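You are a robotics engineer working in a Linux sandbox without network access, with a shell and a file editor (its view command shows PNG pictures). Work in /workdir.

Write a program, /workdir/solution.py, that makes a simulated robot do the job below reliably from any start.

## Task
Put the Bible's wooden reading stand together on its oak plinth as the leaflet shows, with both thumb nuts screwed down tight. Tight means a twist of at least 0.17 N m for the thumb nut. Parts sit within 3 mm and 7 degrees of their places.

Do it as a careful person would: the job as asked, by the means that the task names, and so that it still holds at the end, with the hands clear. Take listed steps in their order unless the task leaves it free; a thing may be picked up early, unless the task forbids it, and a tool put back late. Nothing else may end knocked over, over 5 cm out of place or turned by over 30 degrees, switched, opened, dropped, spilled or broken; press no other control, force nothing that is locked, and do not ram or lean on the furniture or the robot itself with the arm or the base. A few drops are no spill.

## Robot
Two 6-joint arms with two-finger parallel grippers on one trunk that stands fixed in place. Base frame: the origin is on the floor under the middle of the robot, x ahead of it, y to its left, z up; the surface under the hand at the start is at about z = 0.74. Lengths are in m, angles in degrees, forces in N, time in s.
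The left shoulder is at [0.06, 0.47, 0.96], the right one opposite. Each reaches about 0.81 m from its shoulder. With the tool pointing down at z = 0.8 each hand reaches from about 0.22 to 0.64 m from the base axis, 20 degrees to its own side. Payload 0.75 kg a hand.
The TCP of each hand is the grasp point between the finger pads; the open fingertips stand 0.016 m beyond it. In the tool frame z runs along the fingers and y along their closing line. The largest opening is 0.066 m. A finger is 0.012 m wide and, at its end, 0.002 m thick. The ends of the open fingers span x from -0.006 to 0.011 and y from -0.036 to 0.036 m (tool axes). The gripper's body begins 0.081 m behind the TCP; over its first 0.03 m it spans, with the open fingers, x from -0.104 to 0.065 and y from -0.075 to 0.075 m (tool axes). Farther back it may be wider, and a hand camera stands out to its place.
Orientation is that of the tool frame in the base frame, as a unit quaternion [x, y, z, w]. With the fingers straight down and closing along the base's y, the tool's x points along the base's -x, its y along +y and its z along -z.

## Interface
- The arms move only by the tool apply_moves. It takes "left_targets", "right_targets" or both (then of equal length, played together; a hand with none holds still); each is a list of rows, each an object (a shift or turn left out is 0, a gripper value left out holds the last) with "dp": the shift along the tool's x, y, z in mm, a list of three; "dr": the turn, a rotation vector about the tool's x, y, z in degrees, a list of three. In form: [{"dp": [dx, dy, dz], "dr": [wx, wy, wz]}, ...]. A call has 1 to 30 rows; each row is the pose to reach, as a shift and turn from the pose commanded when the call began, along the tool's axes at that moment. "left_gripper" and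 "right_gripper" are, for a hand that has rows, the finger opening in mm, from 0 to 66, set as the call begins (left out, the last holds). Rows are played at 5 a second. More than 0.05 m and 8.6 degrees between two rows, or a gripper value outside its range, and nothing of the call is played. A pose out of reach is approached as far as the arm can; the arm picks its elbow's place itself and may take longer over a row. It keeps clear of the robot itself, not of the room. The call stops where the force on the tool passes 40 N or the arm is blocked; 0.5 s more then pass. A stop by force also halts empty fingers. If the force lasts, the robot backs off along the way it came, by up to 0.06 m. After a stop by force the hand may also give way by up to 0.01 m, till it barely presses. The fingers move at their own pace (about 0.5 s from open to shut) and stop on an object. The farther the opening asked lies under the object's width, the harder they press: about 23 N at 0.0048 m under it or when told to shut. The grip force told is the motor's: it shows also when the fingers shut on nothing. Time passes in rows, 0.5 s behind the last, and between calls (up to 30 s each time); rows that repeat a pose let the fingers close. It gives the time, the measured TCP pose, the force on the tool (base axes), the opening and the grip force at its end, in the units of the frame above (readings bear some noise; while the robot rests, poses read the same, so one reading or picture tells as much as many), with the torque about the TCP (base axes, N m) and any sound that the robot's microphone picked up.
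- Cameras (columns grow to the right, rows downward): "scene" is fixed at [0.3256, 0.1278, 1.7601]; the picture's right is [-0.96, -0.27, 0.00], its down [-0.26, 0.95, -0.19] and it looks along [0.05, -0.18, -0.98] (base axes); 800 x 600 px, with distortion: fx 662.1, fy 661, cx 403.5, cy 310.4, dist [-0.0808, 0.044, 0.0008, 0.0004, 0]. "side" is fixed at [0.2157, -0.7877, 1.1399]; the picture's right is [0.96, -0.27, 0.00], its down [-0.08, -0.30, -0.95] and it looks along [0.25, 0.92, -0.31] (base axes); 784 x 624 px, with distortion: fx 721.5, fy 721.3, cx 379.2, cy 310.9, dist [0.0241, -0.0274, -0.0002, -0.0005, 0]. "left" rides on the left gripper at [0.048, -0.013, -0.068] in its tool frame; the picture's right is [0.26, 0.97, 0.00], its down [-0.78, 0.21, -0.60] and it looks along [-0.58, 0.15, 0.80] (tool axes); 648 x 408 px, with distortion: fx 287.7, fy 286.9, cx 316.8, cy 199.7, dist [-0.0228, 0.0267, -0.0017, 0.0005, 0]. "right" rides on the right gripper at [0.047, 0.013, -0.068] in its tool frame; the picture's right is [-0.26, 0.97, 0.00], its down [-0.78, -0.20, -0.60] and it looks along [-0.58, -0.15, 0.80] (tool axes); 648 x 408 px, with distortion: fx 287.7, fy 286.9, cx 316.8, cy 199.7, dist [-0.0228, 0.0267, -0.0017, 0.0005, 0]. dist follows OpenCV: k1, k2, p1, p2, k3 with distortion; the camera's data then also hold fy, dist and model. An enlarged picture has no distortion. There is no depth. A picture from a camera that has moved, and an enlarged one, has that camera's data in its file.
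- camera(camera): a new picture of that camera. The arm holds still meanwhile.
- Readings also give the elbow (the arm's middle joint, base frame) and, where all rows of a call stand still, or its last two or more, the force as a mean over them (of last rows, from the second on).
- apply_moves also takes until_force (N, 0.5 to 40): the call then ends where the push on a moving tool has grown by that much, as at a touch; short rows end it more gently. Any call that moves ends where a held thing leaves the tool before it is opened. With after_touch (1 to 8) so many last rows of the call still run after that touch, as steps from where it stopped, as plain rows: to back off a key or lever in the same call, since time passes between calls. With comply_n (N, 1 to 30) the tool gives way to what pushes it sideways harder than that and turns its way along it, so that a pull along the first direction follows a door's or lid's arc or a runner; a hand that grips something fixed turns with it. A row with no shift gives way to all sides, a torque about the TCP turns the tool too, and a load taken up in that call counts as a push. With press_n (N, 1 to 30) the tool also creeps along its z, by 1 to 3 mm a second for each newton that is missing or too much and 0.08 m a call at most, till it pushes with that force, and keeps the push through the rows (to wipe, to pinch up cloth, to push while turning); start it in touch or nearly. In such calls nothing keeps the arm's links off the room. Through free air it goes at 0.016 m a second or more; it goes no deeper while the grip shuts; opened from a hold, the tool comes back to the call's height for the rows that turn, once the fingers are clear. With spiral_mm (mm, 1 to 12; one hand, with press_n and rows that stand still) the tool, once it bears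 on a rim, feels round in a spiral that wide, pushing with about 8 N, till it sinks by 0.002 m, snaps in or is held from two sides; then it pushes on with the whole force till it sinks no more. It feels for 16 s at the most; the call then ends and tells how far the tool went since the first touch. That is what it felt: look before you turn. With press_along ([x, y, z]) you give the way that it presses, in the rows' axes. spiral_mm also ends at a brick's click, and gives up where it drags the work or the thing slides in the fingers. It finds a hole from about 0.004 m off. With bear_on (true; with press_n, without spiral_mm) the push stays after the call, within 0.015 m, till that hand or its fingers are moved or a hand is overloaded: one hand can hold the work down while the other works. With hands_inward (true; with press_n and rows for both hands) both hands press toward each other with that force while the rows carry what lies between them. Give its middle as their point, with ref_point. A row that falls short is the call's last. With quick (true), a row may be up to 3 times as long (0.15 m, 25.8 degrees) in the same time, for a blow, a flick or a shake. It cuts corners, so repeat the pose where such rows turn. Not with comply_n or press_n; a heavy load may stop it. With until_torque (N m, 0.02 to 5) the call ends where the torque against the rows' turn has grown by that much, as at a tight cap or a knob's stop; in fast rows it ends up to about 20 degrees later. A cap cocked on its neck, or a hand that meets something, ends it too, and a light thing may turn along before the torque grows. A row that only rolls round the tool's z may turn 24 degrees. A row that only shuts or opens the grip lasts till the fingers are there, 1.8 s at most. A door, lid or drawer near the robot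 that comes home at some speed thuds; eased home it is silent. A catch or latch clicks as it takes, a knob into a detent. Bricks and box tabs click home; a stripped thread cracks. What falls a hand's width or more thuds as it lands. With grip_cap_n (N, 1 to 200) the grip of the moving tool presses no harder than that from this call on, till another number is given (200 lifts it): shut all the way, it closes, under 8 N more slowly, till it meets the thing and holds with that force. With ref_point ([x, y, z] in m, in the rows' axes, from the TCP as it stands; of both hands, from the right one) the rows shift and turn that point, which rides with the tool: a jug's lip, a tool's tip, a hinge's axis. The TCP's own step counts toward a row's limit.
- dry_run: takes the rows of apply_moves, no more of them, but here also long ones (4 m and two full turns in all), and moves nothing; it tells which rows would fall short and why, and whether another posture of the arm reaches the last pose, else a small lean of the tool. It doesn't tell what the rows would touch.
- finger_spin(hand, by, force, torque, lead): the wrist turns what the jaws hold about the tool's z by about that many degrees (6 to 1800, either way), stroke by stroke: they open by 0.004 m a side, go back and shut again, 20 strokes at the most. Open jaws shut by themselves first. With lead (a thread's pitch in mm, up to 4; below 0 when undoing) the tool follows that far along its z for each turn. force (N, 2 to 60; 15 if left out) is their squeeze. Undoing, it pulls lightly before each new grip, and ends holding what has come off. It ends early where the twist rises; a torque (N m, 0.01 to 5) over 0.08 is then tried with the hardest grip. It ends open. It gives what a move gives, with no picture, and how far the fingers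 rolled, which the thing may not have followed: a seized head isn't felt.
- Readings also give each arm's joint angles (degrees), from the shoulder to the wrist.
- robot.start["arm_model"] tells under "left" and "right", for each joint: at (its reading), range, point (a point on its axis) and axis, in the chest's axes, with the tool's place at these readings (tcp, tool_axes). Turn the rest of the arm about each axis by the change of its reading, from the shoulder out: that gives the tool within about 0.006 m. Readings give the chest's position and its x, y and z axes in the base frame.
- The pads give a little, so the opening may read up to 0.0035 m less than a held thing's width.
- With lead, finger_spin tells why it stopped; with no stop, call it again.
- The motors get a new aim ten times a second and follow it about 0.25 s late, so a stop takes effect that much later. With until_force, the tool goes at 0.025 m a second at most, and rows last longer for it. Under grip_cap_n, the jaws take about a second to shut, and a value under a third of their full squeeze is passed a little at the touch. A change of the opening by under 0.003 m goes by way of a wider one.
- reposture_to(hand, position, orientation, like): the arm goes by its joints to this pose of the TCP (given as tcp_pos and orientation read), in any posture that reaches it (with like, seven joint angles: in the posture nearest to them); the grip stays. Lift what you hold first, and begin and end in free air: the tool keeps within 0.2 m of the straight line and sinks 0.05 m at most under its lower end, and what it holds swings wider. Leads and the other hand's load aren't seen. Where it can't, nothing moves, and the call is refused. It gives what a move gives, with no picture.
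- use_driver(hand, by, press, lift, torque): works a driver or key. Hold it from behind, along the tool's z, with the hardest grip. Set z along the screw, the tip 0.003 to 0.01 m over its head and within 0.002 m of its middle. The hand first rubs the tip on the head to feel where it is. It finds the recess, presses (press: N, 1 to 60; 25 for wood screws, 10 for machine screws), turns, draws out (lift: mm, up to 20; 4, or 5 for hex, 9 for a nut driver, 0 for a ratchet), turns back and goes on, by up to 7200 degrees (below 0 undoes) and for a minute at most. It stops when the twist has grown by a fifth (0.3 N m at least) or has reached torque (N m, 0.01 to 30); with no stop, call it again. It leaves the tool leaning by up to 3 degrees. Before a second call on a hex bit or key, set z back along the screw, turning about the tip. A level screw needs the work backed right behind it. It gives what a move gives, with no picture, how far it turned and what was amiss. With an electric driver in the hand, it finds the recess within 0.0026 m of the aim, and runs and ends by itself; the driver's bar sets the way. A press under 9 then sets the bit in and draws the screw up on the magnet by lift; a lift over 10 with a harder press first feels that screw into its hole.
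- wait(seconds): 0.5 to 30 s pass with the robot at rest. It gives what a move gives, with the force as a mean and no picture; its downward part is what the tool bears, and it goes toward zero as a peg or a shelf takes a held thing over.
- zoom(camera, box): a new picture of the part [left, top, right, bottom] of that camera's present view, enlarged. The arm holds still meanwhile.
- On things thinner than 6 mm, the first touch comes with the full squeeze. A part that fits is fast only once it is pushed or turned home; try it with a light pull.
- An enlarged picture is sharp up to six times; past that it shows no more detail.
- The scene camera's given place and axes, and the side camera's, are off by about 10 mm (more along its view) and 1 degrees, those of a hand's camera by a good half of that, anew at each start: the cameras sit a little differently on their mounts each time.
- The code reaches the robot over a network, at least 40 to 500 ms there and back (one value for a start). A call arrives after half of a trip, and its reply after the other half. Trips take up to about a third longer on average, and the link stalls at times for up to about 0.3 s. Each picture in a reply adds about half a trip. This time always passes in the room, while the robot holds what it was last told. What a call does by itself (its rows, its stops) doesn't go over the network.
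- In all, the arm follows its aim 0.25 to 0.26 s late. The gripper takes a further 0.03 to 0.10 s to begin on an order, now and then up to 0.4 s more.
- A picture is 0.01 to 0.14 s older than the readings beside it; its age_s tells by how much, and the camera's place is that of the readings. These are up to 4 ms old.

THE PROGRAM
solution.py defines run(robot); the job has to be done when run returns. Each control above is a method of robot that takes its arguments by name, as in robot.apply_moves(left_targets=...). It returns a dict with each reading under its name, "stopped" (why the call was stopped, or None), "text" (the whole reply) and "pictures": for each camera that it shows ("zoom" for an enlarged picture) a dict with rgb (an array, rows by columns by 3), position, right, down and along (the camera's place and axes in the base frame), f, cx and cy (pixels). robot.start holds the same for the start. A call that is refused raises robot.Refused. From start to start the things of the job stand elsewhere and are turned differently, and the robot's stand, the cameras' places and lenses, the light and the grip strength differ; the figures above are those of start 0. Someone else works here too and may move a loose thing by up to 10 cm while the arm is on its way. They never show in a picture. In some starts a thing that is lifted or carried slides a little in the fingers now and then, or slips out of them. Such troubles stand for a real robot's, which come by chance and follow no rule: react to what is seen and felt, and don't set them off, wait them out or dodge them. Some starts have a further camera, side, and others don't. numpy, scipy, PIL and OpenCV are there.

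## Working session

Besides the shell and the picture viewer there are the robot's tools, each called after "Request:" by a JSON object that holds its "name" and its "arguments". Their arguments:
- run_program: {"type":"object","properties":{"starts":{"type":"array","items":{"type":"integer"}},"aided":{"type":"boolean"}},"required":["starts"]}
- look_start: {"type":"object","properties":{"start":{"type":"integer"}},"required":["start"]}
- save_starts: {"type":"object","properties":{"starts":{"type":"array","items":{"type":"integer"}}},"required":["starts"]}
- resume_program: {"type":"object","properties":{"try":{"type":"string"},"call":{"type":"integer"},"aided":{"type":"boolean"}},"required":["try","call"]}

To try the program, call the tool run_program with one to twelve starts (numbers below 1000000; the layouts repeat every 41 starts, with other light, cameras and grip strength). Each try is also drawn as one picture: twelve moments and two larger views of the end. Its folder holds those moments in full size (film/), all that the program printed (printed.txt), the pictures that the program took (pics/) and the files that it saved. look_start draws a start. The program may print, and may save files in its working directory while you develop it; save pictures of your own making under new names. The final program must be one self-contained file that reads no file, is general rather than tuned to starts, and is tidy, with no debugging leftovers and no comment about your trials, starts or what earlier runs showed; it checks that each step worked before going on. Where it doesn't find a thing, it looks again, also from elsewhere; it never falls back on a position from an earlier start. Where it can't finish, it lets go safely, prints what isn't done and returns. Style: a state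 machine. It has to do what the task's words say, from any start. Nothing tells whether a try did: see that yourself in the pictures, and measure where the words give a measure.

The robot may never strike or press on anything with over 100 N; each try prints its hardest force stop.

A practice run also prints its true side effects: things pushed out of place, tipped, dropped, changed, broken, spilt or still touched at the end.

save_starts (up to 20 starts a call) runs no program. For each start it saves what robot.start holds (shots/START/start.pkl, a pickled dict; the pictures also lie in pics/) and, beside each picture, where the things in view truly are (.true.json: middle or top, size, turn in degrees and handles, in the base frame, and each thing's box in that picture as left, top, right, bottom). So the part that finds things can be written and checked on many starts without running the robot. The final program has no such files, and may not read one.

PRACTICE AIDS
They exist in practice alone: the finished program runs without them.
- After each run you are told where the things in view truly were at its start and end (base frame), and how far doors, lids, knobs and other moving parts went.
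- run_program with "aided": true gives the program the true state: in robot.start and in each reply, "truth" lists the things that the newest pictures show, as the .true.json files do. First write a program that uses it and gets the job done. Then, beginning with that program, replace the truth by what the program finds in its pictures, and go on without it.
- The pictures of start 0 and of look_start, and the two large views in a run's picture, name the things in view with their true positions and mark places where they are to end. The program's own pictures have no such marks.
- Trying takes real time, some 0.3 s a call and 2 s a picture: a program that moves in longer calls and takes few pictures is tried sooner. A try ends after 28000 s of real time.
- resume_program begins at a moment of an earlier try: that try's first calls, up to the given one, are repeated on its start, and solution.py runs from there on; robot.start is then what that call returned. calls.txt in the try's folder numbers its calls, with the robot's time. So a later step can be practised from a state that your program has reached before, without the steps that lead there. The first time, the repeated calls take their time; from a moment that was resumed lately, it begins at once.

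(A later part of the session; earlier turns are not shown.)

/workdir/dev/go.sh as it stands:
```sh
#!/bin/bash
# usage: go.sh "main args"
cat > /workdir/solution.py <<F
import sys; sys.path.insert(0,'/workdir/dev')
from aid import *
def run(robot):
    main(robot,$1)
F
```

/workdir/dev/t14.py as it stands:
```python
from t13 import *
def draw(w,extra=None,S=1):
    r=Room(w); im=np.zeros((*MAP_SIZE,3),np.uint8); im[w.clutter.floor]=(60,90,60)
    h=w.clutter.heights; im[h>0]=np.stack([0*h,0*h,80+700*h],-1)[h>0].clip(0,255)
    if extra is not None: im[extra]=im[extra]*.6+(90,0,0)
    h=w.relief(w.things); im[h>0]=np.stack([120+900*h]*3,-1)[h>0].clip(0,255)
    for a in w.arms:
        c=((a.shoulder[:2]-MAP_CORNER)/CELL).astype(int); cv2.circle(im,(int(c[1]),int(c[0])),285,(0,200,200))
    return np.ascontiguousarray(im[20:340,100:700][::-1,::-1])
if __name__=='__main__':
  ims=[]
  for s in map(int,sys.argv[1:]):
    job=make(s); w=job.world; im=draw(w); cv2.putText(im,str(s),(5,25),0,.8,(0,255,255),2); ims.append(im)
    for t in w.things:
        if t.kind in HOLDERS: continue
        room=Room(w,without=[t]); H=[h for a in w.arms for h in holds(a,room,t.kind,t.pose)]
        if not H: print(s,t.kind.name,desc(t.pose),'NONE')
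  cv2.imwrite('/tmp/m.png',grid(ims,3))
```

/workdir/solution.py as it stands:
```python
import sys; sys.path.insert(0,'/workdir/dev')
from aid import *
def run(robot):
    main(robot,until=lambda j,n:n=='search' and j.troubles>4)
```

```bash
cd /workdir/dev; ./py t18.py 036_start32 && ./go.sh "until=lambda j,n:n=='search' and j.troubles>4"; df -h /workdir | tail -1
```

```text
036_start32  8s le:r_ nu:r_ SLIDE[ 0.39 -0.19] le:r nu:r nu:r si:lr si:lr ra:lr ra:lr ra:lr pe:l pe:lr
/dev/vda        252G  6.9G   75G   9% /
```

Request:
{"name": "run_program", "arguments": {"starts": [14,21,41,42,43,47,48,49], "aided": true}}

```text
start 14: the program ran to its end; ended at 1722 s after 957 calls; force stops 0; side effects: none; picture: runs/037_start14/film.png
truly, at the start (base frame, m): oak plinth middle [0.535, -0.274, 0.762], turned 90.0 degrees; notched side middle [0.536, 0.056, 0.816], turned -80.0 degrees; page peg middle [0.496, 0.115, 0.775], turned -80.0 degrees; notched side middle [0.546, -0.003, 0.816], turned -80.0 degrees; page peg middle [0.551, 0.125, 0.775], turned -80.0 degrees; round rail middle [0.274, 0.024, 0.748], turned 90.0 degrees; round rail middle [0.306, -0.347, 0.748], turned 113.0 degrees; round rail middle [0.421, 0.023, 0.76], turned -90.0 degrees; ledge bar middle [0.383, -0.295, 0.747], turned -100.0 degrees; thumb nut middle [0.364, -0.119, 0.747], turned -10.0 degrees; thumb nut middle [0.252, 0.0, 0.747], turned 143.0 degrees; bread table middle [0.34, 0.46, 0.758], turned -94.0 degrees; tabernacle base middle [0.495, 0.487, 0.749], turned -90.0 degrees; lampstand middle [0.34, 0.39, 0.767], turned -84.0 degrees; basin foot middle [0.34, 0.325, 0.754], turned -90.0 degrees; tin lid middle [0.565, -0.49, 0.749], turned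 90.0 degrees
truly, at the end (base frame, m): oak plinth middle [0.484, -0.307, 0.762], turned 82.0 degrees; notched side middle [0.475, -0.219, 0.817], turned 82.0 degrees; page peg middle [0.537, -0.355, 0.79], turned -56.0 degrees; notched side middle [0.453, -0.388, 0.817], turned 82.0 degrees; page peg middle [0.548, -0.272, 0.79], turned -173.0 degrees; round rail middle [0.426, -0.298, 0.863], turned -98.0 degrees; round rail middle [0.493, -0.308, 0.795], turned -98.0 degrees; round rail middle [0.459, -0.304, 0.829], turned -98.0 degrees; ledge bar middle [0.543, -0.314, 0.766], turned -98.0 degrees; thumb nut middle [0.528, -0.415, 0.78], turned 12.0 degrees; thumb nut middle [0.555, -0.213, 0.78], turned 168.0 degrees; bread table middle [0.34, 0.46, 0.758], turned -94.0 degrees; lampstand middle [0.34, 0.39, 0.767], turned -84.0 degrees; tabernacle base middle [0.495, 0.487, 0.749], turned -90.0 degrees; flask cap middle [0.565, -0.565, 0.748], turned 90.0 degrees; tin lid middle [0.565, -0.49, 0.749], turned 90.0 degrees
The thumb nut is tight at 0.33 N m.
The thumb nut is tight at 0.34 N m.
#362 check: Trouble: the notched side does not sit in its place
#464 insert: Trouble: the notched side has slid in the fingers
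#565 choose: Trouble: the notched side is not to be found
#834 insert: Trouble: the right camera does not show the page peg where it should be
The reading stand is together.

start 21: the program ran to its end; ended at 1036 s after 689 calls; force stops 0; side effects: none; picture: runs/037_start21/film.png
truly, at the start (base frame, m): oak plinth middle [0.562, -0.265, 0.762], turned 94.0 degrees; notched side middle [0.591, 0.04, 0.816], turned -90.0 degrees; page peg middle [0.562, 0.105, 0.775], turned -90.0 degrees; notched side middle [0.591, -0.02, 0.816], turned -90.0 degrees; page peg middle [0.618, 0.105, 0.775], turned -90.0 degrees; round rail middle [0.534, 0.197, 0.748], turned -6.0 degrees; round rail middle [0.42, 0.045, 0.76], turned -90.0 degrees; round rail middle [0.324, -0.04, 0.748], turned 82.0 degrees; ledge bar middle [0.437, -0.237, 0.747], turned -89.0 degrees; thumb nut middle [0.374, -0.246, 0.747], turned -87.0 degrees; thumb nut middle [0.312, -0.337, 0.747], turned -151.0 degrees; rail cradle middle [0.42, 0.045, 0.75], turned -90.0 degrees; bronze altar middle [0.353, 0.259, 0.758], turned -97.0 degrees; wash basin middle [0.427, 0.259, 0.757], turned -90.0 degrees; basin rest middle [0.427, 0.259, 0.747], turned -90.0 degrees; pillar middle [0.504, 0.259, 0.786], turned -90.0 degrees
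truly, at the end (base frame, m): oak plinth middle [0.481, -0.32, 0.762], turned 91.0 degrees; notched side middle [0.459, -0.235, 0.817], turned 91.0 degrees; page peg middle [0.561, 0.103, 0.775], turned -91.0 degrees; notched side middle [0.462, -0.405, 0.817], turned 91.0 degrees; page peg middle [0.617, 0.102, 0.775], turned -90.0 degrees; round rail middle [0.421, -0.321, 0.863], turned -89.0 degrees; round rail middle [0.489, -0.319, 0.795], turned -89.0 degrees; round rail middle [0.456, -0.319, 0.829], turned -89.0 degrees; ledge bar middle [0.539, -0.319, 0.766], turned -89.0 degrees; thumb nut middle [0.537, -0.217, 0.78], turned 110.0 degrees; thumb nut middle [0.541, -0.421, 0.78], turned 4.0 degrees; bread table middle [0.39, 0.46, 0.758], turned -94.0 degrees; lampstand middle [0.39, 0.39, 0.767], turned -84.0 degrees; tabernacle base middle [0.545, 0.487, 0.749], turned -90.0 degrees; basin foot middle [0.39, 0.325, 0.754], turned -90.0 degrees; flask cap middle [0.615, -0.565, 0.748], turned 90.0 degrees
The thumb nut is tight at 0.35 N m.
The thumb nut is tight at 0.34 N m.
#570 approach: Trouble: the left camera does not show the round rail where it should be
#640 unblock: Trouble: no hand can get at the page peg
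#652 unblock: Trouble: no hand can get at the page peg
#664 unblock: Trouble: no hand can get at the page peg
#676 unblock: Trouble: no hand can get at the page peg
#688 unblock: Trouble: no hand can get at the page peg
HALT == #689 1036s/1365s search pe

start 41: the program ran to its end; ended at 1017 s after 646 calls; force stops 0; side effects: none; picture: runs/037_start41/film.png
truly, at the start (base frame, m): oak plinth middle [0.511, -0.112, 0.762], turned -85.0 degrees; notched side middle [0.531, 0.18, 0.816], turned -82.0 degrees; page peg middle [0.493, 0.241, 0.775], turned -82.0 degrees; notched side middle [0.539, 0.121, 0.816], turned -82.0 degrees; page peg middle [0.549, 0.249, 0.775], turned -82.0 degrees; round rail middle [0.294, 0.161, 0.76], turned -101.0 degrees; round rail middle [0.341, 0.152, 0.76], turned -101.0 degrees; round rail middle [0.388, 0.143, 0.76], turned -101.0 degrees; ledge bar middle [0.362, -0.109, 0.747], turned -92.0 degrees; thumb nut middle [0.283, -0.003, 0.747], turned 45.0 degrees; thumb nut middle [0.276, -0.185, 0.747], turned 6.0 degrees; rail cradle middle [0.341, 0.152, 0.75], turned -101.0 degrees; pillar middle [0.454, 0.359, 0.786], turned -90.0 degrees; wash basin middle [0.377, 0.359, 0.757], turned -90.0 degrees; bronze altar middle [0.303, 0.359, 0.758], turned -97.0 degrees; basin rest middle [0.377, 0.359, 0.747], turned -90.0 degrees
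truly, at the end (base frame, m): oak plinth middle [0.411, -0.221, 0.762], turned -87.0 degrees; notched side middle [0.436, -0.305, 0.817], turned -87.0 degrees; page peg middle [0.352, -0.182, 0.79], turned 150.0 degrees; notched side middle [0.428, -0.135, 0.817], turned -88.0 degrees; page peg middle [0.356, -0.266, 0.79], turned 123.0 degrees; round rail middle [0.47, -0.219, 0.863], turned -87.0 degrees; round rail middle [0.436, -0.22, 0.829], turned -87.0 degrees; round rail middle [0.403, -0.222, 0.795], turned -87.0 degrees; ledge bar middle [0.354, -0.224, 0.766], turned 93.0 degrees; thumb nut middle [0.358, -0.325, 0.78], turned 77.0 degrees; thumb nut middle [0.349, -0.122, 0.78], turned -73.0 degrees; bread table middle [0.34, 0.56, 0.758], turned -94.0 degrees; lampstand middle [0.34, 0.49, 0.767], turned -84.0 degrees; basin foot middle [0.34, 0.425, 0.754], turned -90.0 degrees; tabernacle base middle [0.495, 0.587, 0.749], turned -90.0 degrees; wash basin middle [0.377, 0.359, 0.757], turned -90.0 degrees
The thumb nut is tight at 0.42 N m.
The thumb nut is tight at 0.33 N m.
The reading stand is together.

start 42: the program ran to its end; ended at 1345 s after 712 calls; force stops 0; side effects: none; picture: runs/037_start42/film.png
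truly, at the start (base frame, m): oak plinth middle [0.576, -0.176, 0.762], turned -97.0 degrees; notched side middle [0.565, 0.13, 0.816], turned -90.0 degrees; page peg middle [0.536, 0.195, 0.775], turned -90.0 degrees; notched side middle [0.565, 0.07, 0.816], turned -90.0 degrees; page peg middle [0.592, 0.195, 0.775], turned -90.0 degrees; round rail middle [0.363, 0.112, 0.76], turned -84.0 degrees; round rail middle [0.411, 0.118, 0.76], turned -84.0 degrees; round rail middle [0.458, 0.123, 0.76], turned -84.0 degrees; ledge bar middle [0.408, -0.178, 0.747], turned -86.0 degrees; thumb nut middle [0.301, 0.089, 0.747], turned -1.0 degrees; thumb nut middle [0.324, -0.094, 0.747], turned 148.0 degrees; bread table middle [0.39, 0.51, 0.758], turned -94.0 degrees; lampstand middle [0.39, 0.44, 0.767], turned -84.0 degrees; tabernacle base middle [0.545, 0.537, 0.749], turned -90.0 degrees; rail cradle middle [0.411, 0.118, 0.75], turned -84.0 degrees; basin foot middle [0.39, 0.375, 0.754], turned -90.0 degrees
truly, at the end (base frame, m): oak plinth middle [0.437, -0.279, 0.762], turned -98.0 degrees; notched side middle [0.446, -0.366, 0.817], turned -98.0 degrees; page peg middle [0.386, -0.229, 0.79], turned 127.0 degrees; notched side middle [0.47, -0.198, 0.817], turned -98.0 degrees; page peg middle [0.374, -0.313, 0.79], turned 142.0 degrees; round rail middle [0.429, -0.278, 0.795], turned 82.0 degrees; round rail middle [0.463, -0.282, 0.829], turned -98.0 degrees; round rail middle [0.496, -0.288, 0.863], turned 82.0 degrees; ledge bar middle [0.38, -0.271, 0.766], turned 82.0 degrees; thumb nut middle [0.365, -0.372, 0.78], turned -70.0 degrees; thumb nut middle [0.394, -0.17, 0.78], turned 54.0 degrees; bread table middle [0.39, 0.51, 0.758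], turned -94.0 degrees; lampstand middle [0.39, 0.44, 0.767], turned -84.0 degrees; basin foot middle [0.39, 0.375, 0.754], turned -90.0 degrees; tabernacle base middle [0.545, 0.537, 0.749], turned -90.0 degrees; bronze altar middle [0.353, 0.309, 0.758], turned -97.0 degrees
The thumb nut is tight at 0.25 N m.
The thumb nut is tight at 0.33 N m.
The reading stand is together.

start 43: the program ran to its end; ended at 865 s after 496 calls; force stops 0; side effects: none; picture: runs/037_start43/film.png
truly, at the start (base frame, m): oak plinth middle [0.556, -0.054, 0.762], turned -95.0 degrees; notched side middle [0.599, 0.199, 0.816], turned -91.0 degrees; page peg middle [0.571, 0.265, 0.775], turned -91.0 degrees; notched side middle [0.598, 0.139, 0.816], turned -91.0 degrees; page peg middle [0.627, 0.264, 0.775], turned -91.0 degrees; round rail middle [0.388, 0.183, 0.76], turned -98.0 degrees; round rail middle [0.306, 0.083, 0.748], turned 88.0 degrees; round rail middle [0.507, 0.333, 0.748], turned -174.0 degrees; ledge bar middle [0.414, -0.122, 0.747], turned -92.0 degrees; thumb nut middle [0.357, -0.189, 0.747], turned 66.0 degrees; thumb nut middle [0.329, -0.071, 0.747], turned -114.0 degrees; rail cradle middle [0.436, 0.177, 0.75], turned -98.0 degrees; bronze altar middle [0.353, 0.409, 0.758], turned -97.0 degrees; wash basin middle [0.427, 0.409, 0.757], turned -90.0 degrees; pillar middle [0.504, 0.409, 0.786], turned -90.0 degrees; basin rest middle [0.427, 0.409, 0.747], turned -90.0 degrees
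truly, at the end (base frame, m): oak plinth middle [0.417, -0.239, 0.762], turned -94.0 degrees; notched side middle [0.599, 0.199, 0.816], turned -91.0 degrees; page peg middle [0.571, 0.265, 0.775], turned -91.0 degrees; notched side middle [0.598, 0.139, 0.816], turned -91.0 degrees; page peg middle [0.627, 0.264, 0.775], turned -91.0 degrees; round rail middle [0.388, 0.183, 0.76], turned -98.0 degrees; round rail middle [0.306, 0.083, 0.748], turned 88.0 degrees; round rail middle [0.507, 0.333, 0.748], turned -174.0 degrees; ledge bar middle [0.36, -0.235, 0.766], turned -95.0 degrees; thumb nut middle [0.367, -0.133, 0.78], turned -21.0 degrees; thumb nut middle [0.358, -0.323, 0.786], turned 130.0 degrees; lampstand middle [0.39, 0.54, 0.767], turned -84.0 degrees; bread table middle [0.39, 0.61, 0.758], turned -94.0 degrees; basin foot middle [0.39, 0.475, 0.754], turned -90.0 degrees; bronze altar middle [0.353, 0.409, 0.758], turned -97.0 degrees; wash basin middle [0.427, 0.409, 0.757], turned -90.0 degrees
#94 lay_down: Trouble: the thumb nut has left the right hand
#132 approach: Trouble: what seemed to be a thumb nut is none
The thumb nut is tight at 0.35 N m.
#324 unblock: Trouble: no hand can get at the thumb nut
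#378 screw: Trouble: the right camera does not show the thumb nut where it should be
#410 unblock: Trouble: no hand can get at the thumb nut
#451 unblock: Trouble: no hand can get at the thumb nut
#494 unblock: Trouble: no hand can get at the thumb nut
HALT == #496 864s/1248s search nu

start 47: the program ran to its end; ended at 1308 s after 762 calls; force stops 0; side effects: none; picture: runs/037_start47/film.png
truly, at the start (base frame, m): oak plinth middle [0.558, -0.108, 0.762], turned -88.0 degrees; notched side middle [0.596, 0.191, 0.816], turned -102.0 degrees; page peg middle [0.581, 0.261, 0.775], turned -102.0 degrees; notched side middle [0.584, 0.132, 0.816], turned -102.0 degrees; page peg middle [0.635, 0.249, 0.775], turned -102.0 degrees; round rail middle [0.356, 0.22, 0.76], turned -86.0 degrees; round rail middle [0.404, 0.224, 0.76], turned -86.0 degrees; round rail middle [0.452, 0.227, 0.76], turned -86.0 degrees; ledge bar middle [0.411, -0.039, 0.747], turned -86.0 degrees; thumb nut middle [0.331, -0.012, 0.747], turned 115.0 degrees; thumb nut middle [0.341, -0.165, 0.747], turned -80.0 degrees; rail cradle middle [0.404, 0.224, 0.75], turned -86.0 degrees; bronze altar middle [0.353, 0.409, 0.758], turned -97.0 degrees; wash basin middle [0.427, 0.409, 0.757], turned -90.0 degrees; basin rest middle [0.427, 0.409, 0.747], turned -90.0 degrees; pillar middle [0.504, 0.409, 0.786], turned -90.0 degrees
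truly, at the end (base frame, m): oak plinth middle [0.415, -0.233, 0.762], turned -91.0 degrees; notched side middle [0.434, -0.318, 0.817], turned -91.0 degrees; page peg middle [0.359, -0.189, 0.79], turned 165.0 degrees; notched side middle [0.438, -0.148, 0.817], turned -91.0 degrees; page peg middle [0.357, -0.273, 0.79], turned 30.0 degrees; round rail middle [0.407, -0.233, 0.795], turned 89.0 degrees; round rail middle [0.441, -0.232, 0.829], turned 89.0 degrees; round rail middle [0.474, -0.234, 0.863], turned -91.0 degrees; ledge bar middle [0.358, -0.231, 0.766], turned 89.0 degrees; thumb nut middle [0.359, -0.129, 0.78], turned 32.0 degrees; thumb nut middle [0.355, -0.333, 0.78], turned -50.0 degrees; lampstand middle [0.39, 0.54, 0.767], turned -84.0 degrees; bread table middle [0.39, 0.61, 0.758], turned -94.0 degrees; basin foot middle [0.39, 0.475, 0.754], turned -90.0 degrees; bronze altar middle [0.353, 0.409, 0.758], turned -97.0 degrees; wash basin middle [0.427, 0.409, 0.757], turned -90.0 degrees
The thumb nut is tight at 0.31 N m.
The thumb nut is tight at 0.32 N m.
The reading stand is together.

start 48: the program ran to its end; ended at 666 s after 366 calls; force stops 0; side effects: none; picture: runs/037_start48/film.png
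truly, at the start (base frame, m): oak plinth middle [0.582, -0.135, 0.762], turned -103.0 degrees; notched side middle [0.568, 0.113, 0.816], turned -91.0 degrees; page peg middle [0.539, 0.178, 0.775], turned -91.0 degrees; notched side middle [0.567, 0.053, 0.816], turned -91.0 degrees; page peg middle [0.595, 0.177, 0.775], turned -91.0 degrees; round rail middle [0.372, 0.145, 0.76], turned -90.0 degrees; round rail middle [0.334, -0.001, 0.748], turned 89.0 degrees; round rail middle [0.468, 0.145, 0.76], turned -90.0 degrees; ledge bar middle [0.438, -0.21, 0.747], turned -88.0 degrees; thumb nut middle [0.34, -0.221, 0.747], turned 157.0 degrees; thumb nut middle [0.359, -0.146, 0.747], turned -155.0 degrees; rail cradle middle [0.42, 0.145, 0.75], turned -90.0 degrees; bronze altar middle [0.353, 0.359, 0.758], turned -97.0 degrees; wash basin middle [0.427, 0.359, 0.757], turned -90.0 degrees; parts block middle [0.567, 0.118, 0.749], turned -91.0 degrees; basin rest middle [0.427, 0.359, 0.747], turned -90.0 degrees
truly, at the end (base frame, m): oak plinth middle [0.44, -0.268, 0.762], turned -104.0 degrees; notched side middle [0.568, 0.113, 0.816], turned -91.0 degrees; page peg middle [0.539, 0.178, 0.775], turned -91.0 degrees; notched side middle [0.567, 0.053, 0.816], turned -91.0 degrees; page peg middle [0.595, 0.177, 0.775], turned -91.0 degrees; round rail middle [0.372, 0.145, 0.76], turned -90.0 degrees; round rail middle [0.334, -0.001, 0.748], turned 89.0 degrees; round rail middle [0.468, 0.145, 0.76], turned -90.0 degrees; ledge bar middle [0.433, -0.586, 0.747], turned 178.0 degrees; thumb nut middle [0.404, -0.44, 0.747], turned 138.0 degrees; thumb nut middle [0.435, -0.519, 0.747], turned -155.0 degrees; bread table middle [0.39, 0.56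, 0.758], turned -94.0 degrees; lampstand middle [0.39, 0.49, 0.767], turned -84.0 degrees; basin foot middle [0.39, 0.425, 0.754], turned -90.0 degrees; bronze altar middle [0.353, 0.359, 0.758], turned -97.0 degrees; tabernacle base middle [0.545, 0.587, 0.749], turned -90.0 degrees
#69 pick: Trouble: the ledge bar has left the right hand
#129 approach: Trouble: the right camera does not show the thumb nut where it should be
#196 pick: Trouble: the ledge bar has left the right hand
#241 choose: Trouble: the ledge bar is not to be found
#282 choose: Trouble: the ledge bar is not to be found
#324 choose: Trouble: the ledge bar is not to be found
#365 choose: Trouble: the ledge bar is not to be found
HALT == #366 666s/854s search le

start 49: the program ran to its end; ended at 1620 s after 919 calls; force stops 1, the hardest at 40 N; side effects: none; picture: runs/037_start49/film.png
truly, at the start (base frame, m): oak plinth middle [0.561, -0.141, 0.762], turned -82.0 degrees; notched side middle [0.579, 0.103, 0.816], turned -84.0 degrees; page peg middle [0.543, 0.165, 0.775], turned -84.0 degrees; notched side middle [0.585, 0.043, 0.816], turned -84.0 degrees; page peg middle [0.599, 0.171, 0.775], turned -84.0 degrees; round rail middle [0.366, 0.164, 0.76], turned -104.0 degrees; round rail middle [0.412, 0.153, 0.76], turned -104.0 degrees; round rail middle [0.459, 0.141, 0.76], turned -104.0 degrees; ledge bar middle [0.414, -0.114, 0.747], turned -90.0 degrees; thumb nut middle [0.33, -0.128, 0.747], turned -118.0 degrees; thumb nut middle [0.335, -0.236, 0.747], turned 145.0 degrees; rail cradle middle [0.412, 0.153, 0.75], turned -104.0 degrees; parts block middle [0.577, 0.108, 0.749], turned -84.0 degrees; bronze altar middle [0.353, 0.359, 0.758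], turned -97.0 degrees; wash basin middle [0.427, 0.359, 0.757], turned -90.0 degrees; basin rest middle [0.427, 0.359, 0.747], turned -90.0 degrees
truly, at the end (base frame, m): oak plinth middle [0.431, -0.266, 0.762], turned -86.0 degrees; notched side middle [0.447, -0.179, 0.817], turned -87.0 degrees; page peg middle [0.371, -0.229, 0.79], turned 179.0 degrees; notched side middle [0.457, -0.349, 0.817], turned -86.0 degrees; page peg middle [0.376, -0.312, 0.79], turned 63.0 degrees; round rail middle [0.49, -0.262, 0.863], turned -86.0 degrees; round rail middle [0.456, -0.264, 0.829], turned -86.0 degrees; round rail middle [0.423, -0.265, 0.795], turned 94.0 degrees; ledge bar middle [0.373, -0.27, 0.766], turned -86.0 degrees; thumb nut middle [0.38, -0.371, 0.78], turned 111.0 degrees; thumb nut middle [0.367, -0.168, 0.78], turned 91.0 degrees; bread table middle [0.39, 0.56, 0.758], turned -94.0 degrees; lampstand middle [0.39, 0.49, 0.767], turned -84.0 degrees; basin foot middle [0.39, 0.425, 0.754], turned -90.0 degrees; bronze altar middle [0.353, 0.359, 0.758], turned -97.0 degrees; wash basin middle [0.427, 0.359, 0.757], turned -90.0 degrees
The thumb nut is tight at 0.33 N m.
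The thumb nut is tight at 0.32 N m.
#736 insert: Trouble: the right arm was stopped in row 4 (right hand): the force on the tool passed its limit at 40 N (the readings are from after the stop); the commanded pose is now the measured one
The reading stand is together.
```

```bash
cd /workdir; wc -l src/*; cat src/j_job.py
```

```text
   106 src/a_geom.py
   116 src/b_shape.py
   287 src/c_parts.py
   331 src/d_fit.py
   213 src/e_arm.py
   248 src/f_world.py
   232 src/g_find.py
   284 src/h_plan.py
   255 src/i_moves.py
   319 src/j_job.py
  2391 total


# ------------------------------------------------------- the state machine

TRIES = 7
# Where the hands look from (side, x, y): always at the start, and also when something is missing.
LOOKOUTS = [(1, 0.36, 0.2), (1, 0.36, 0.52), (-1, 0.36, -0.15), (-1, 0.3, -0.42)]
MORE_LOOKOUTS = [(-1, 0.23, -0.12), (1, 0.23, 0.15), (1, 0.47, 0.2), (-1, 0.47, -0.2), (-1, 0.23, -0.35)]
ON_STUD = ((0.5, 0.5, 3), (1, 1, 0))
LET_GO = ((1.3, 1.3, 1.3), (1.5, 1.5, 1.5))
SEATED = ((0.6, 0.6, 0.6), (0.6, 0.6, 0.4))


class Job:
    """Each state is a method that does one thing and gives the next state."""

    def __init__(self, robot):
        self.world = World(robot)
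        self.hands = Hands(self.world)
        self.seated = {}
        self.step = self.part = self.goal = self.plan = self.spot = self.way = None
        self.keep_free = np.zeros(MAP_SIZE, bool)
        self.troubles = self.picks = self.unblockings = self.inspections = 0
        self.reason = None

    def run(self, state):
        while state:
            try:
                state = state()
            except (Trouble, self.world.robot.Refused) as trouble:
                print("Trouble:", trouble)
                self.troubles, self.reason = self.troubles + 1, trouble
                state = [*[self.recover] * TRIES, self.give_up, self.withdraw, self.report][self.troubles]

    @property
    def plinth(self):
        if self.world.missing(plinth_kind):
            raise Trouble("the plinth is not to be found")
        return self.world.all(plinth_kind)[0]

    def wake(self):
        for arm in self.world.arms:
            arm.follow([arm.joints_for(raised(arm.pose, max(0, 1.03 - arm.pose[2, 3]))), arm.joints_for(arm.rest)])
        return self.survey

    def survey(self):
        world = self.world
        Finder(world, world.scene_view()).take_stock()
        anchors = world.all(plinth_kind) + world.all(block_kind)
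        if anchors:
            world.calibrate_scene(anchors)
        views = [(world.scene, world.hiding())] + [self.look_out(*place) for place in LOOKOUTS]
        views += [self.look_out(*place) for place in MORE_LOOKOUTS if any(map(world.missing, NEEDED))]
        for view, hiding in views:
            world.clutter.carve(view, world.things, hiding)
        return self.make_way

    def look_out(self, side, x, y):
        return self.look_from(self.world.left if side > 0 else self.world.right, frame(DOWN, (x, y, 1.0)))

    def look_from(self, arm, tool):
        """Looks for what is missing with a hand's camera; gives the view and what hid things in it."""
        world = self.world
        self.hands.retire(world.other(arm))
        self.hands.travel(arm, tool)
        if arm.mat is None and not world.calibrate(arm):
            print(f"The {arm.name} camera's place on its mount is taken as built.")
        for radius in (70, 24):
            world.look(arm, radius=radius)
        Finder(world, world.view, arm).take_stock()
        return world.view, world.hiding(arm)

    def make_way(self):
        """Plans the plinth's way into reach, and has the loose parts that lie on it moved aside."""
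        world = self.world
        if stretch(world.right, self.plinth.pose) < 0.555:
            self.keep_free = footprint(self.plinth.points(), 0.03)
            return self.choose
        self.way = way_of_plinth(world)
        if not self.way:
            raise Trouble("there is no free way for the plinth")
        self.keep_free, self.goal = self.way[2], None
        in_way = [thing for thing in world.things if thing.kind not in HOLDERS and (
            thing.held or (thing.carrier is None and self.keep_free[cells(thing.points())].any()))]
        self.part = max(in_way, default=None, key=lambda thing: (
            thing.held, len(first_holds(world, thing)) > 0, thing.pose[0, 3]))
        return self.route if self.part else self.slide

    def slide(self):
        self.hands.retire(self.world.left)
        self.hands.slide(self.plinth, *self.way[:2])
        self.progress()
        return self.make_way

    def choose(self):
        """Takes the leaflet's next step and the part for it."""
        self.step = next((k for k in range(len(STEPS)) if k not in self.seated), None)
        if self.step is None:
            return self.inspect
        kind, seat = STEPS[self.step]
        parts = [thing for thing in self.world.all(kind) if thing not in self.seated.values()]
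        there = next((thing for thing in parts if not thing.held and min(
            misfit(thing, self.plinth.pose @ place) for each, place in plinth_kind.seats
            if each is kind and apart(place, seat)[0] < 0.01) < 1.3), None)
        held = next((thing for thing in self.world.things if thing.held), None)
        if held and (there or held.kind is not kind or self.troubles == 3):
            self.part, self.goal = held, None
        elif not parts:
            self.world.decoys.clear()
            raise Trouble(f"the {kind.name} is not to be found")
        elif there:
            self.part = there
            there.attach(self.plinth, ON_STUD if kind is nut_kind else SEATED)
            return self.screw if kind is nut_kind else self.check
        else:
            self.goal = raised(seat, NUT_TRAVEL) if kind is nut_kind else seat
            self.part = held or min(parts, key=self.effort)
        return self.route

    def effort(self, part):
        distance = apart(part.pose, self.plinth.pose @ self.goal)[0]
        return least_cost(first_holds(self.world, part)) + 10 * distance

    def route(self):
        """Decides what is next for the part: into a hand, into the other, onto the table or into its seat."""
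        world, part = self.world, self.part
        starts = first_holds(world, part)
        if not starts:
            return self.unblock
        plan = spot = None
        if self.goal is not None:
            upright = part.kind is ledge_kind or (part.kind is nut_kind and part.pose[2, 2] > 0.3)
            plan = Router(world, part, self.plinth.pose @ self.goal).plan(starts, 0 if upright else 2)
        if not plan and part.held and self.plan and self.plan.hold.grasp is part.carrier.grasp:
            plan, spot = self.plan, self.spot
        if not plan:
            plan, spot = resting_place(world, part, starts, self.keep_free)
        if not plan and not part.held:
            return self.unblock
        if not plan:
            raise Trouble(f"there is no way on for the {part.kind.name}")
        self.plan, self.spot = plan, spot
        if not part.held:
            return self.approach
        return self.hand_over if self.plan.taker else self.insert if self.spot is None else self.lay_down

    def unblock(self):
        """Has a loose part that bars the way to this one laid aside, or sizes up what else stands round it."""
        world, part = self.world, self.part
        around = footprint(part.points(), 0.04)
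        loose = [thing for thing in world.things if thing.kind in (ledge_kind, nut_kind, rail_kind) and thing is not part
                 and thing not in self.seated.values() and around[cells(thing.points())].any()]
        loose.sort(key=lambda thing: least_cost(first_holds(world, part, [thing])))
        freed = next((thing for thing in loose if first_holds(world, thing)
                      and least_cost(first_holds(world, part, [thing])) < least_cost(first_holds(world, part))), None)
        self.unblockings += 1
        if freed and self.unblockings <= 3:
            self.part, self.goal, self.keep_free = freed, None, self.keep_free | around
        elif not part.sized_up:
            part.sized_up = True
            self.look_round(part.pose[:3, 3])
        else:
            raise Trouble(f"no hand can get at the {part.kind.name}")
        return self.route

    def look_round(self, point):
        """Looks at a point from each side within reach, which shows how low the things round it are."""
        for arm in self.world.arms:
            for yaw in np.array([-90, -45, 0, 45, 90, 180]) * DEG:
                tool = flat_pose(*point[:2], 0.99, yaw) @ frame(DOWN, (-0.14, 0, 0))
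                if strain(arm, tool) < 1:
                    view, hiding = self.look_from(arm, tool)
                    self.world.clutter.carve(view, self.world.things, hiding)

    def approach(self):
        world, part, arm = self.world, self.part, self.plan.hold.arm
        planned = part.pose
        self.hands.retire(world.other(arm))
        self.hands.approach(part, self.plan.hold)
        if part.kind is nut_kind and not Finder(world, world.view, arm).prove(part):
            raise Trouble("what seemed to be a thumb nut is none")
        part.proved = True
        distance, angle = apart(planned, part.pose)
        return self.pick if distance < 8 * MM and angle < 8 * DEG else self.route

    def pick(self):
        self.picks += 1
        if self.picks > 3 * TRIES:
            raise Trouble(f"the {self.part.kind.name} gets no nearer to its place")
        self.hands.pick(self.part, self.plan.hold)
        return self.route

    def hand_over(self):
        self.hands.hand_over(self.part, self.plan.pose, self.plan.taker)
        return self.route

    def lay_down(self):
        self.hands.lay_down(self.part, self.spot @ self.plan.pose)
        return self.make_way

    def insert(self):
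        part, arm = self.part, self.part.carrier
        self.hands.insert(part, self.plinth, self.goal @ self.plan.pose)
        part.attach(self.plinth, ON_STUD if part.kind is nut_kind else LET_GO)
        part.local = self.goal @ self.plan.pose
        if part.kind is nut_kind:
            self.hands.ease(arm)
            arm.grip(0.036)
            arm.grasp = None
            return self.screw
        self.hands.let_go(arm)
        self.hands.see(arm, part, above=True)
        return self.check

    def screw(self):
        world, nut = self.world, self.part
        tool = frame(DOWN, nut.pose[:3, 3] + nut_kind.grasps[0].pose[:3, 3])
        arm = min(world.arms, key=lambda arm: length(arm.shoulder - tool[:3, 3]))
        if length(arm.pose[:3, 3] - tool[:3, 3]) > 0.01 or arm.pose[2, 2] > -np.cos(5 * DEG):
            self.hands.retire(world.other(arm))
            self.hands.travel(arm, raised(tool, 0.03), 0.04)
            self.hands.see(arm, nut)
            self.hands.move(arm, frame(DOWN, nut.pose[:3, 3] + nut_kind.grasps[0].pose[:3, 3]), 0.3)
        twist = self.hands.screw(arm, nut, STEPS[self.step][1])
        self.hands.see(arm, nut)
        if twist < TIGHT:
            raise Trouble(f"the thumb nut takes a twist of only {twist:.2f} N m")
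        print(f"The thumb nut is tight at {twist:.2f} N m.")
        return self.check

    def check(self):
        part, seat = self.part, STEPS[self.step][1]
        if misfit(part, self.plinth.pose @ seat) > 1.3:
            raise Trouble(f"the {part.kind.name} does not sit in its place")
        part.freedom, self.seated[self.step] = SEATED, part
        self.progress()
        return self.choose

    def progress(self):
        self.troubles = self.picks = self.unblockings = 0

    def inspect(self):
        """Takes the hands away and looks at the whole stand from above."""
        for arm in self.world.arms:
            self.hands.retire(arm)
        self.world.scene_view()
        self.world.look(None, self.plinth)
        gone = next(filter(self.is_gone, self.seated.values()), None)
        if gone and self.inspections < 3:
            self.inspections += 1
            raise Trouble(f"the {gone.kind.name} has left its place")
        self.seated = {k: part for k, part in self.seated.items() if not self.is_gone(part)}
        return self.report

    def is_gone(self, part):
        """Whether the last look has shown that a part is not where it was."""
        if part not in self.seated.values():
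            return part.seen > 12 and not part.shown
        screwed = part.kind in (ledge_kind, nut_kind) and 1 in self.seated
        return not screwed and part.seen > 12 and (part.support < 0.33 or part.colour < 0.25)

    def recover(self):
        """Lets go of all but a part that is still in the hand, and gets the hands clear."""
        world, self.plan = self.world, None
        for arm in world.arms:
            if world.load(arm) and arm.opening < 3 * MM:
                world.forget(world.load(arm))
        for arm in sorted(world.arms, key=lambda arm: world.load(arm) is not None):
            if arm.grasp and not world.load(arm):
                self.hands.let_go(arm)
            self.hands.retire(arm)
            if world.load(arm):
                world.find_in_hand(arm, world.hand_view(arm))
        if self.part and not self.part.held and self.part not in self.seated.values():
            world.forget(self.part)
            world.decoys += [self.part] * (self.part.kind is nut_kind and not self.part.proved)
        return self.search

    def search(self):
        """Checks the place of each thing from above, and finds those that are gone, if need be by the hands' cameras."""
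        world = self.world
        finder = Finder(world, world.scene_view())
        for thing in [thing for thing in world.things if thing.carrier is None]:
            if not world.look(None, thing) and thing.seen > 12 and thing.kind in HOLDERS and finder.follow(thing):
                world.look(None, thing)
            for each in [thing] + world.riders(thing):
                if self.is_gone(each) and each.kind not in HOLDERS:
                    world.forget(each)
        finder.take_stock()
        for side, x, y in LOOKOUTS + MORE_LOOKOUTS:
            if any(map(world.missing, NEEDED)) and not world.load(world.left if side > 0 else world.right):
                self.look_out(side, x, y)
        self.seated = {k: part for k, part in self.seated.items() if part in world.things}
        return self.make_way

    def give_up(self):
        """Lays down what is still held, and takes the hands away."""
        self.recover()
        for arm in self.world.arms:
            part = self.world.load(arm)
            if part:
                plan, spot = resting_place(self.world, part, first_holds(self.world, part), np.zeros(MAP_SIZE, bool))
                if plan:
                    self.hands.lay_down(part, spot @ plan.pose)
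        return self.withdraw

    def withdraw(self):
        for arm in self.world.arms:
            self.hands.retire(arm)
        return self.report

    def report(self):
        undone = [STEPS[k][0].name for k in range(len(STEPS)) if k not in self.seated]
        print(f"Not done: {', '.join(undone)} ({self.reason})." if undone else "The reading stand is together.")


def run(robot):
    job = Job(robot)
    job.run(job.wake)
```

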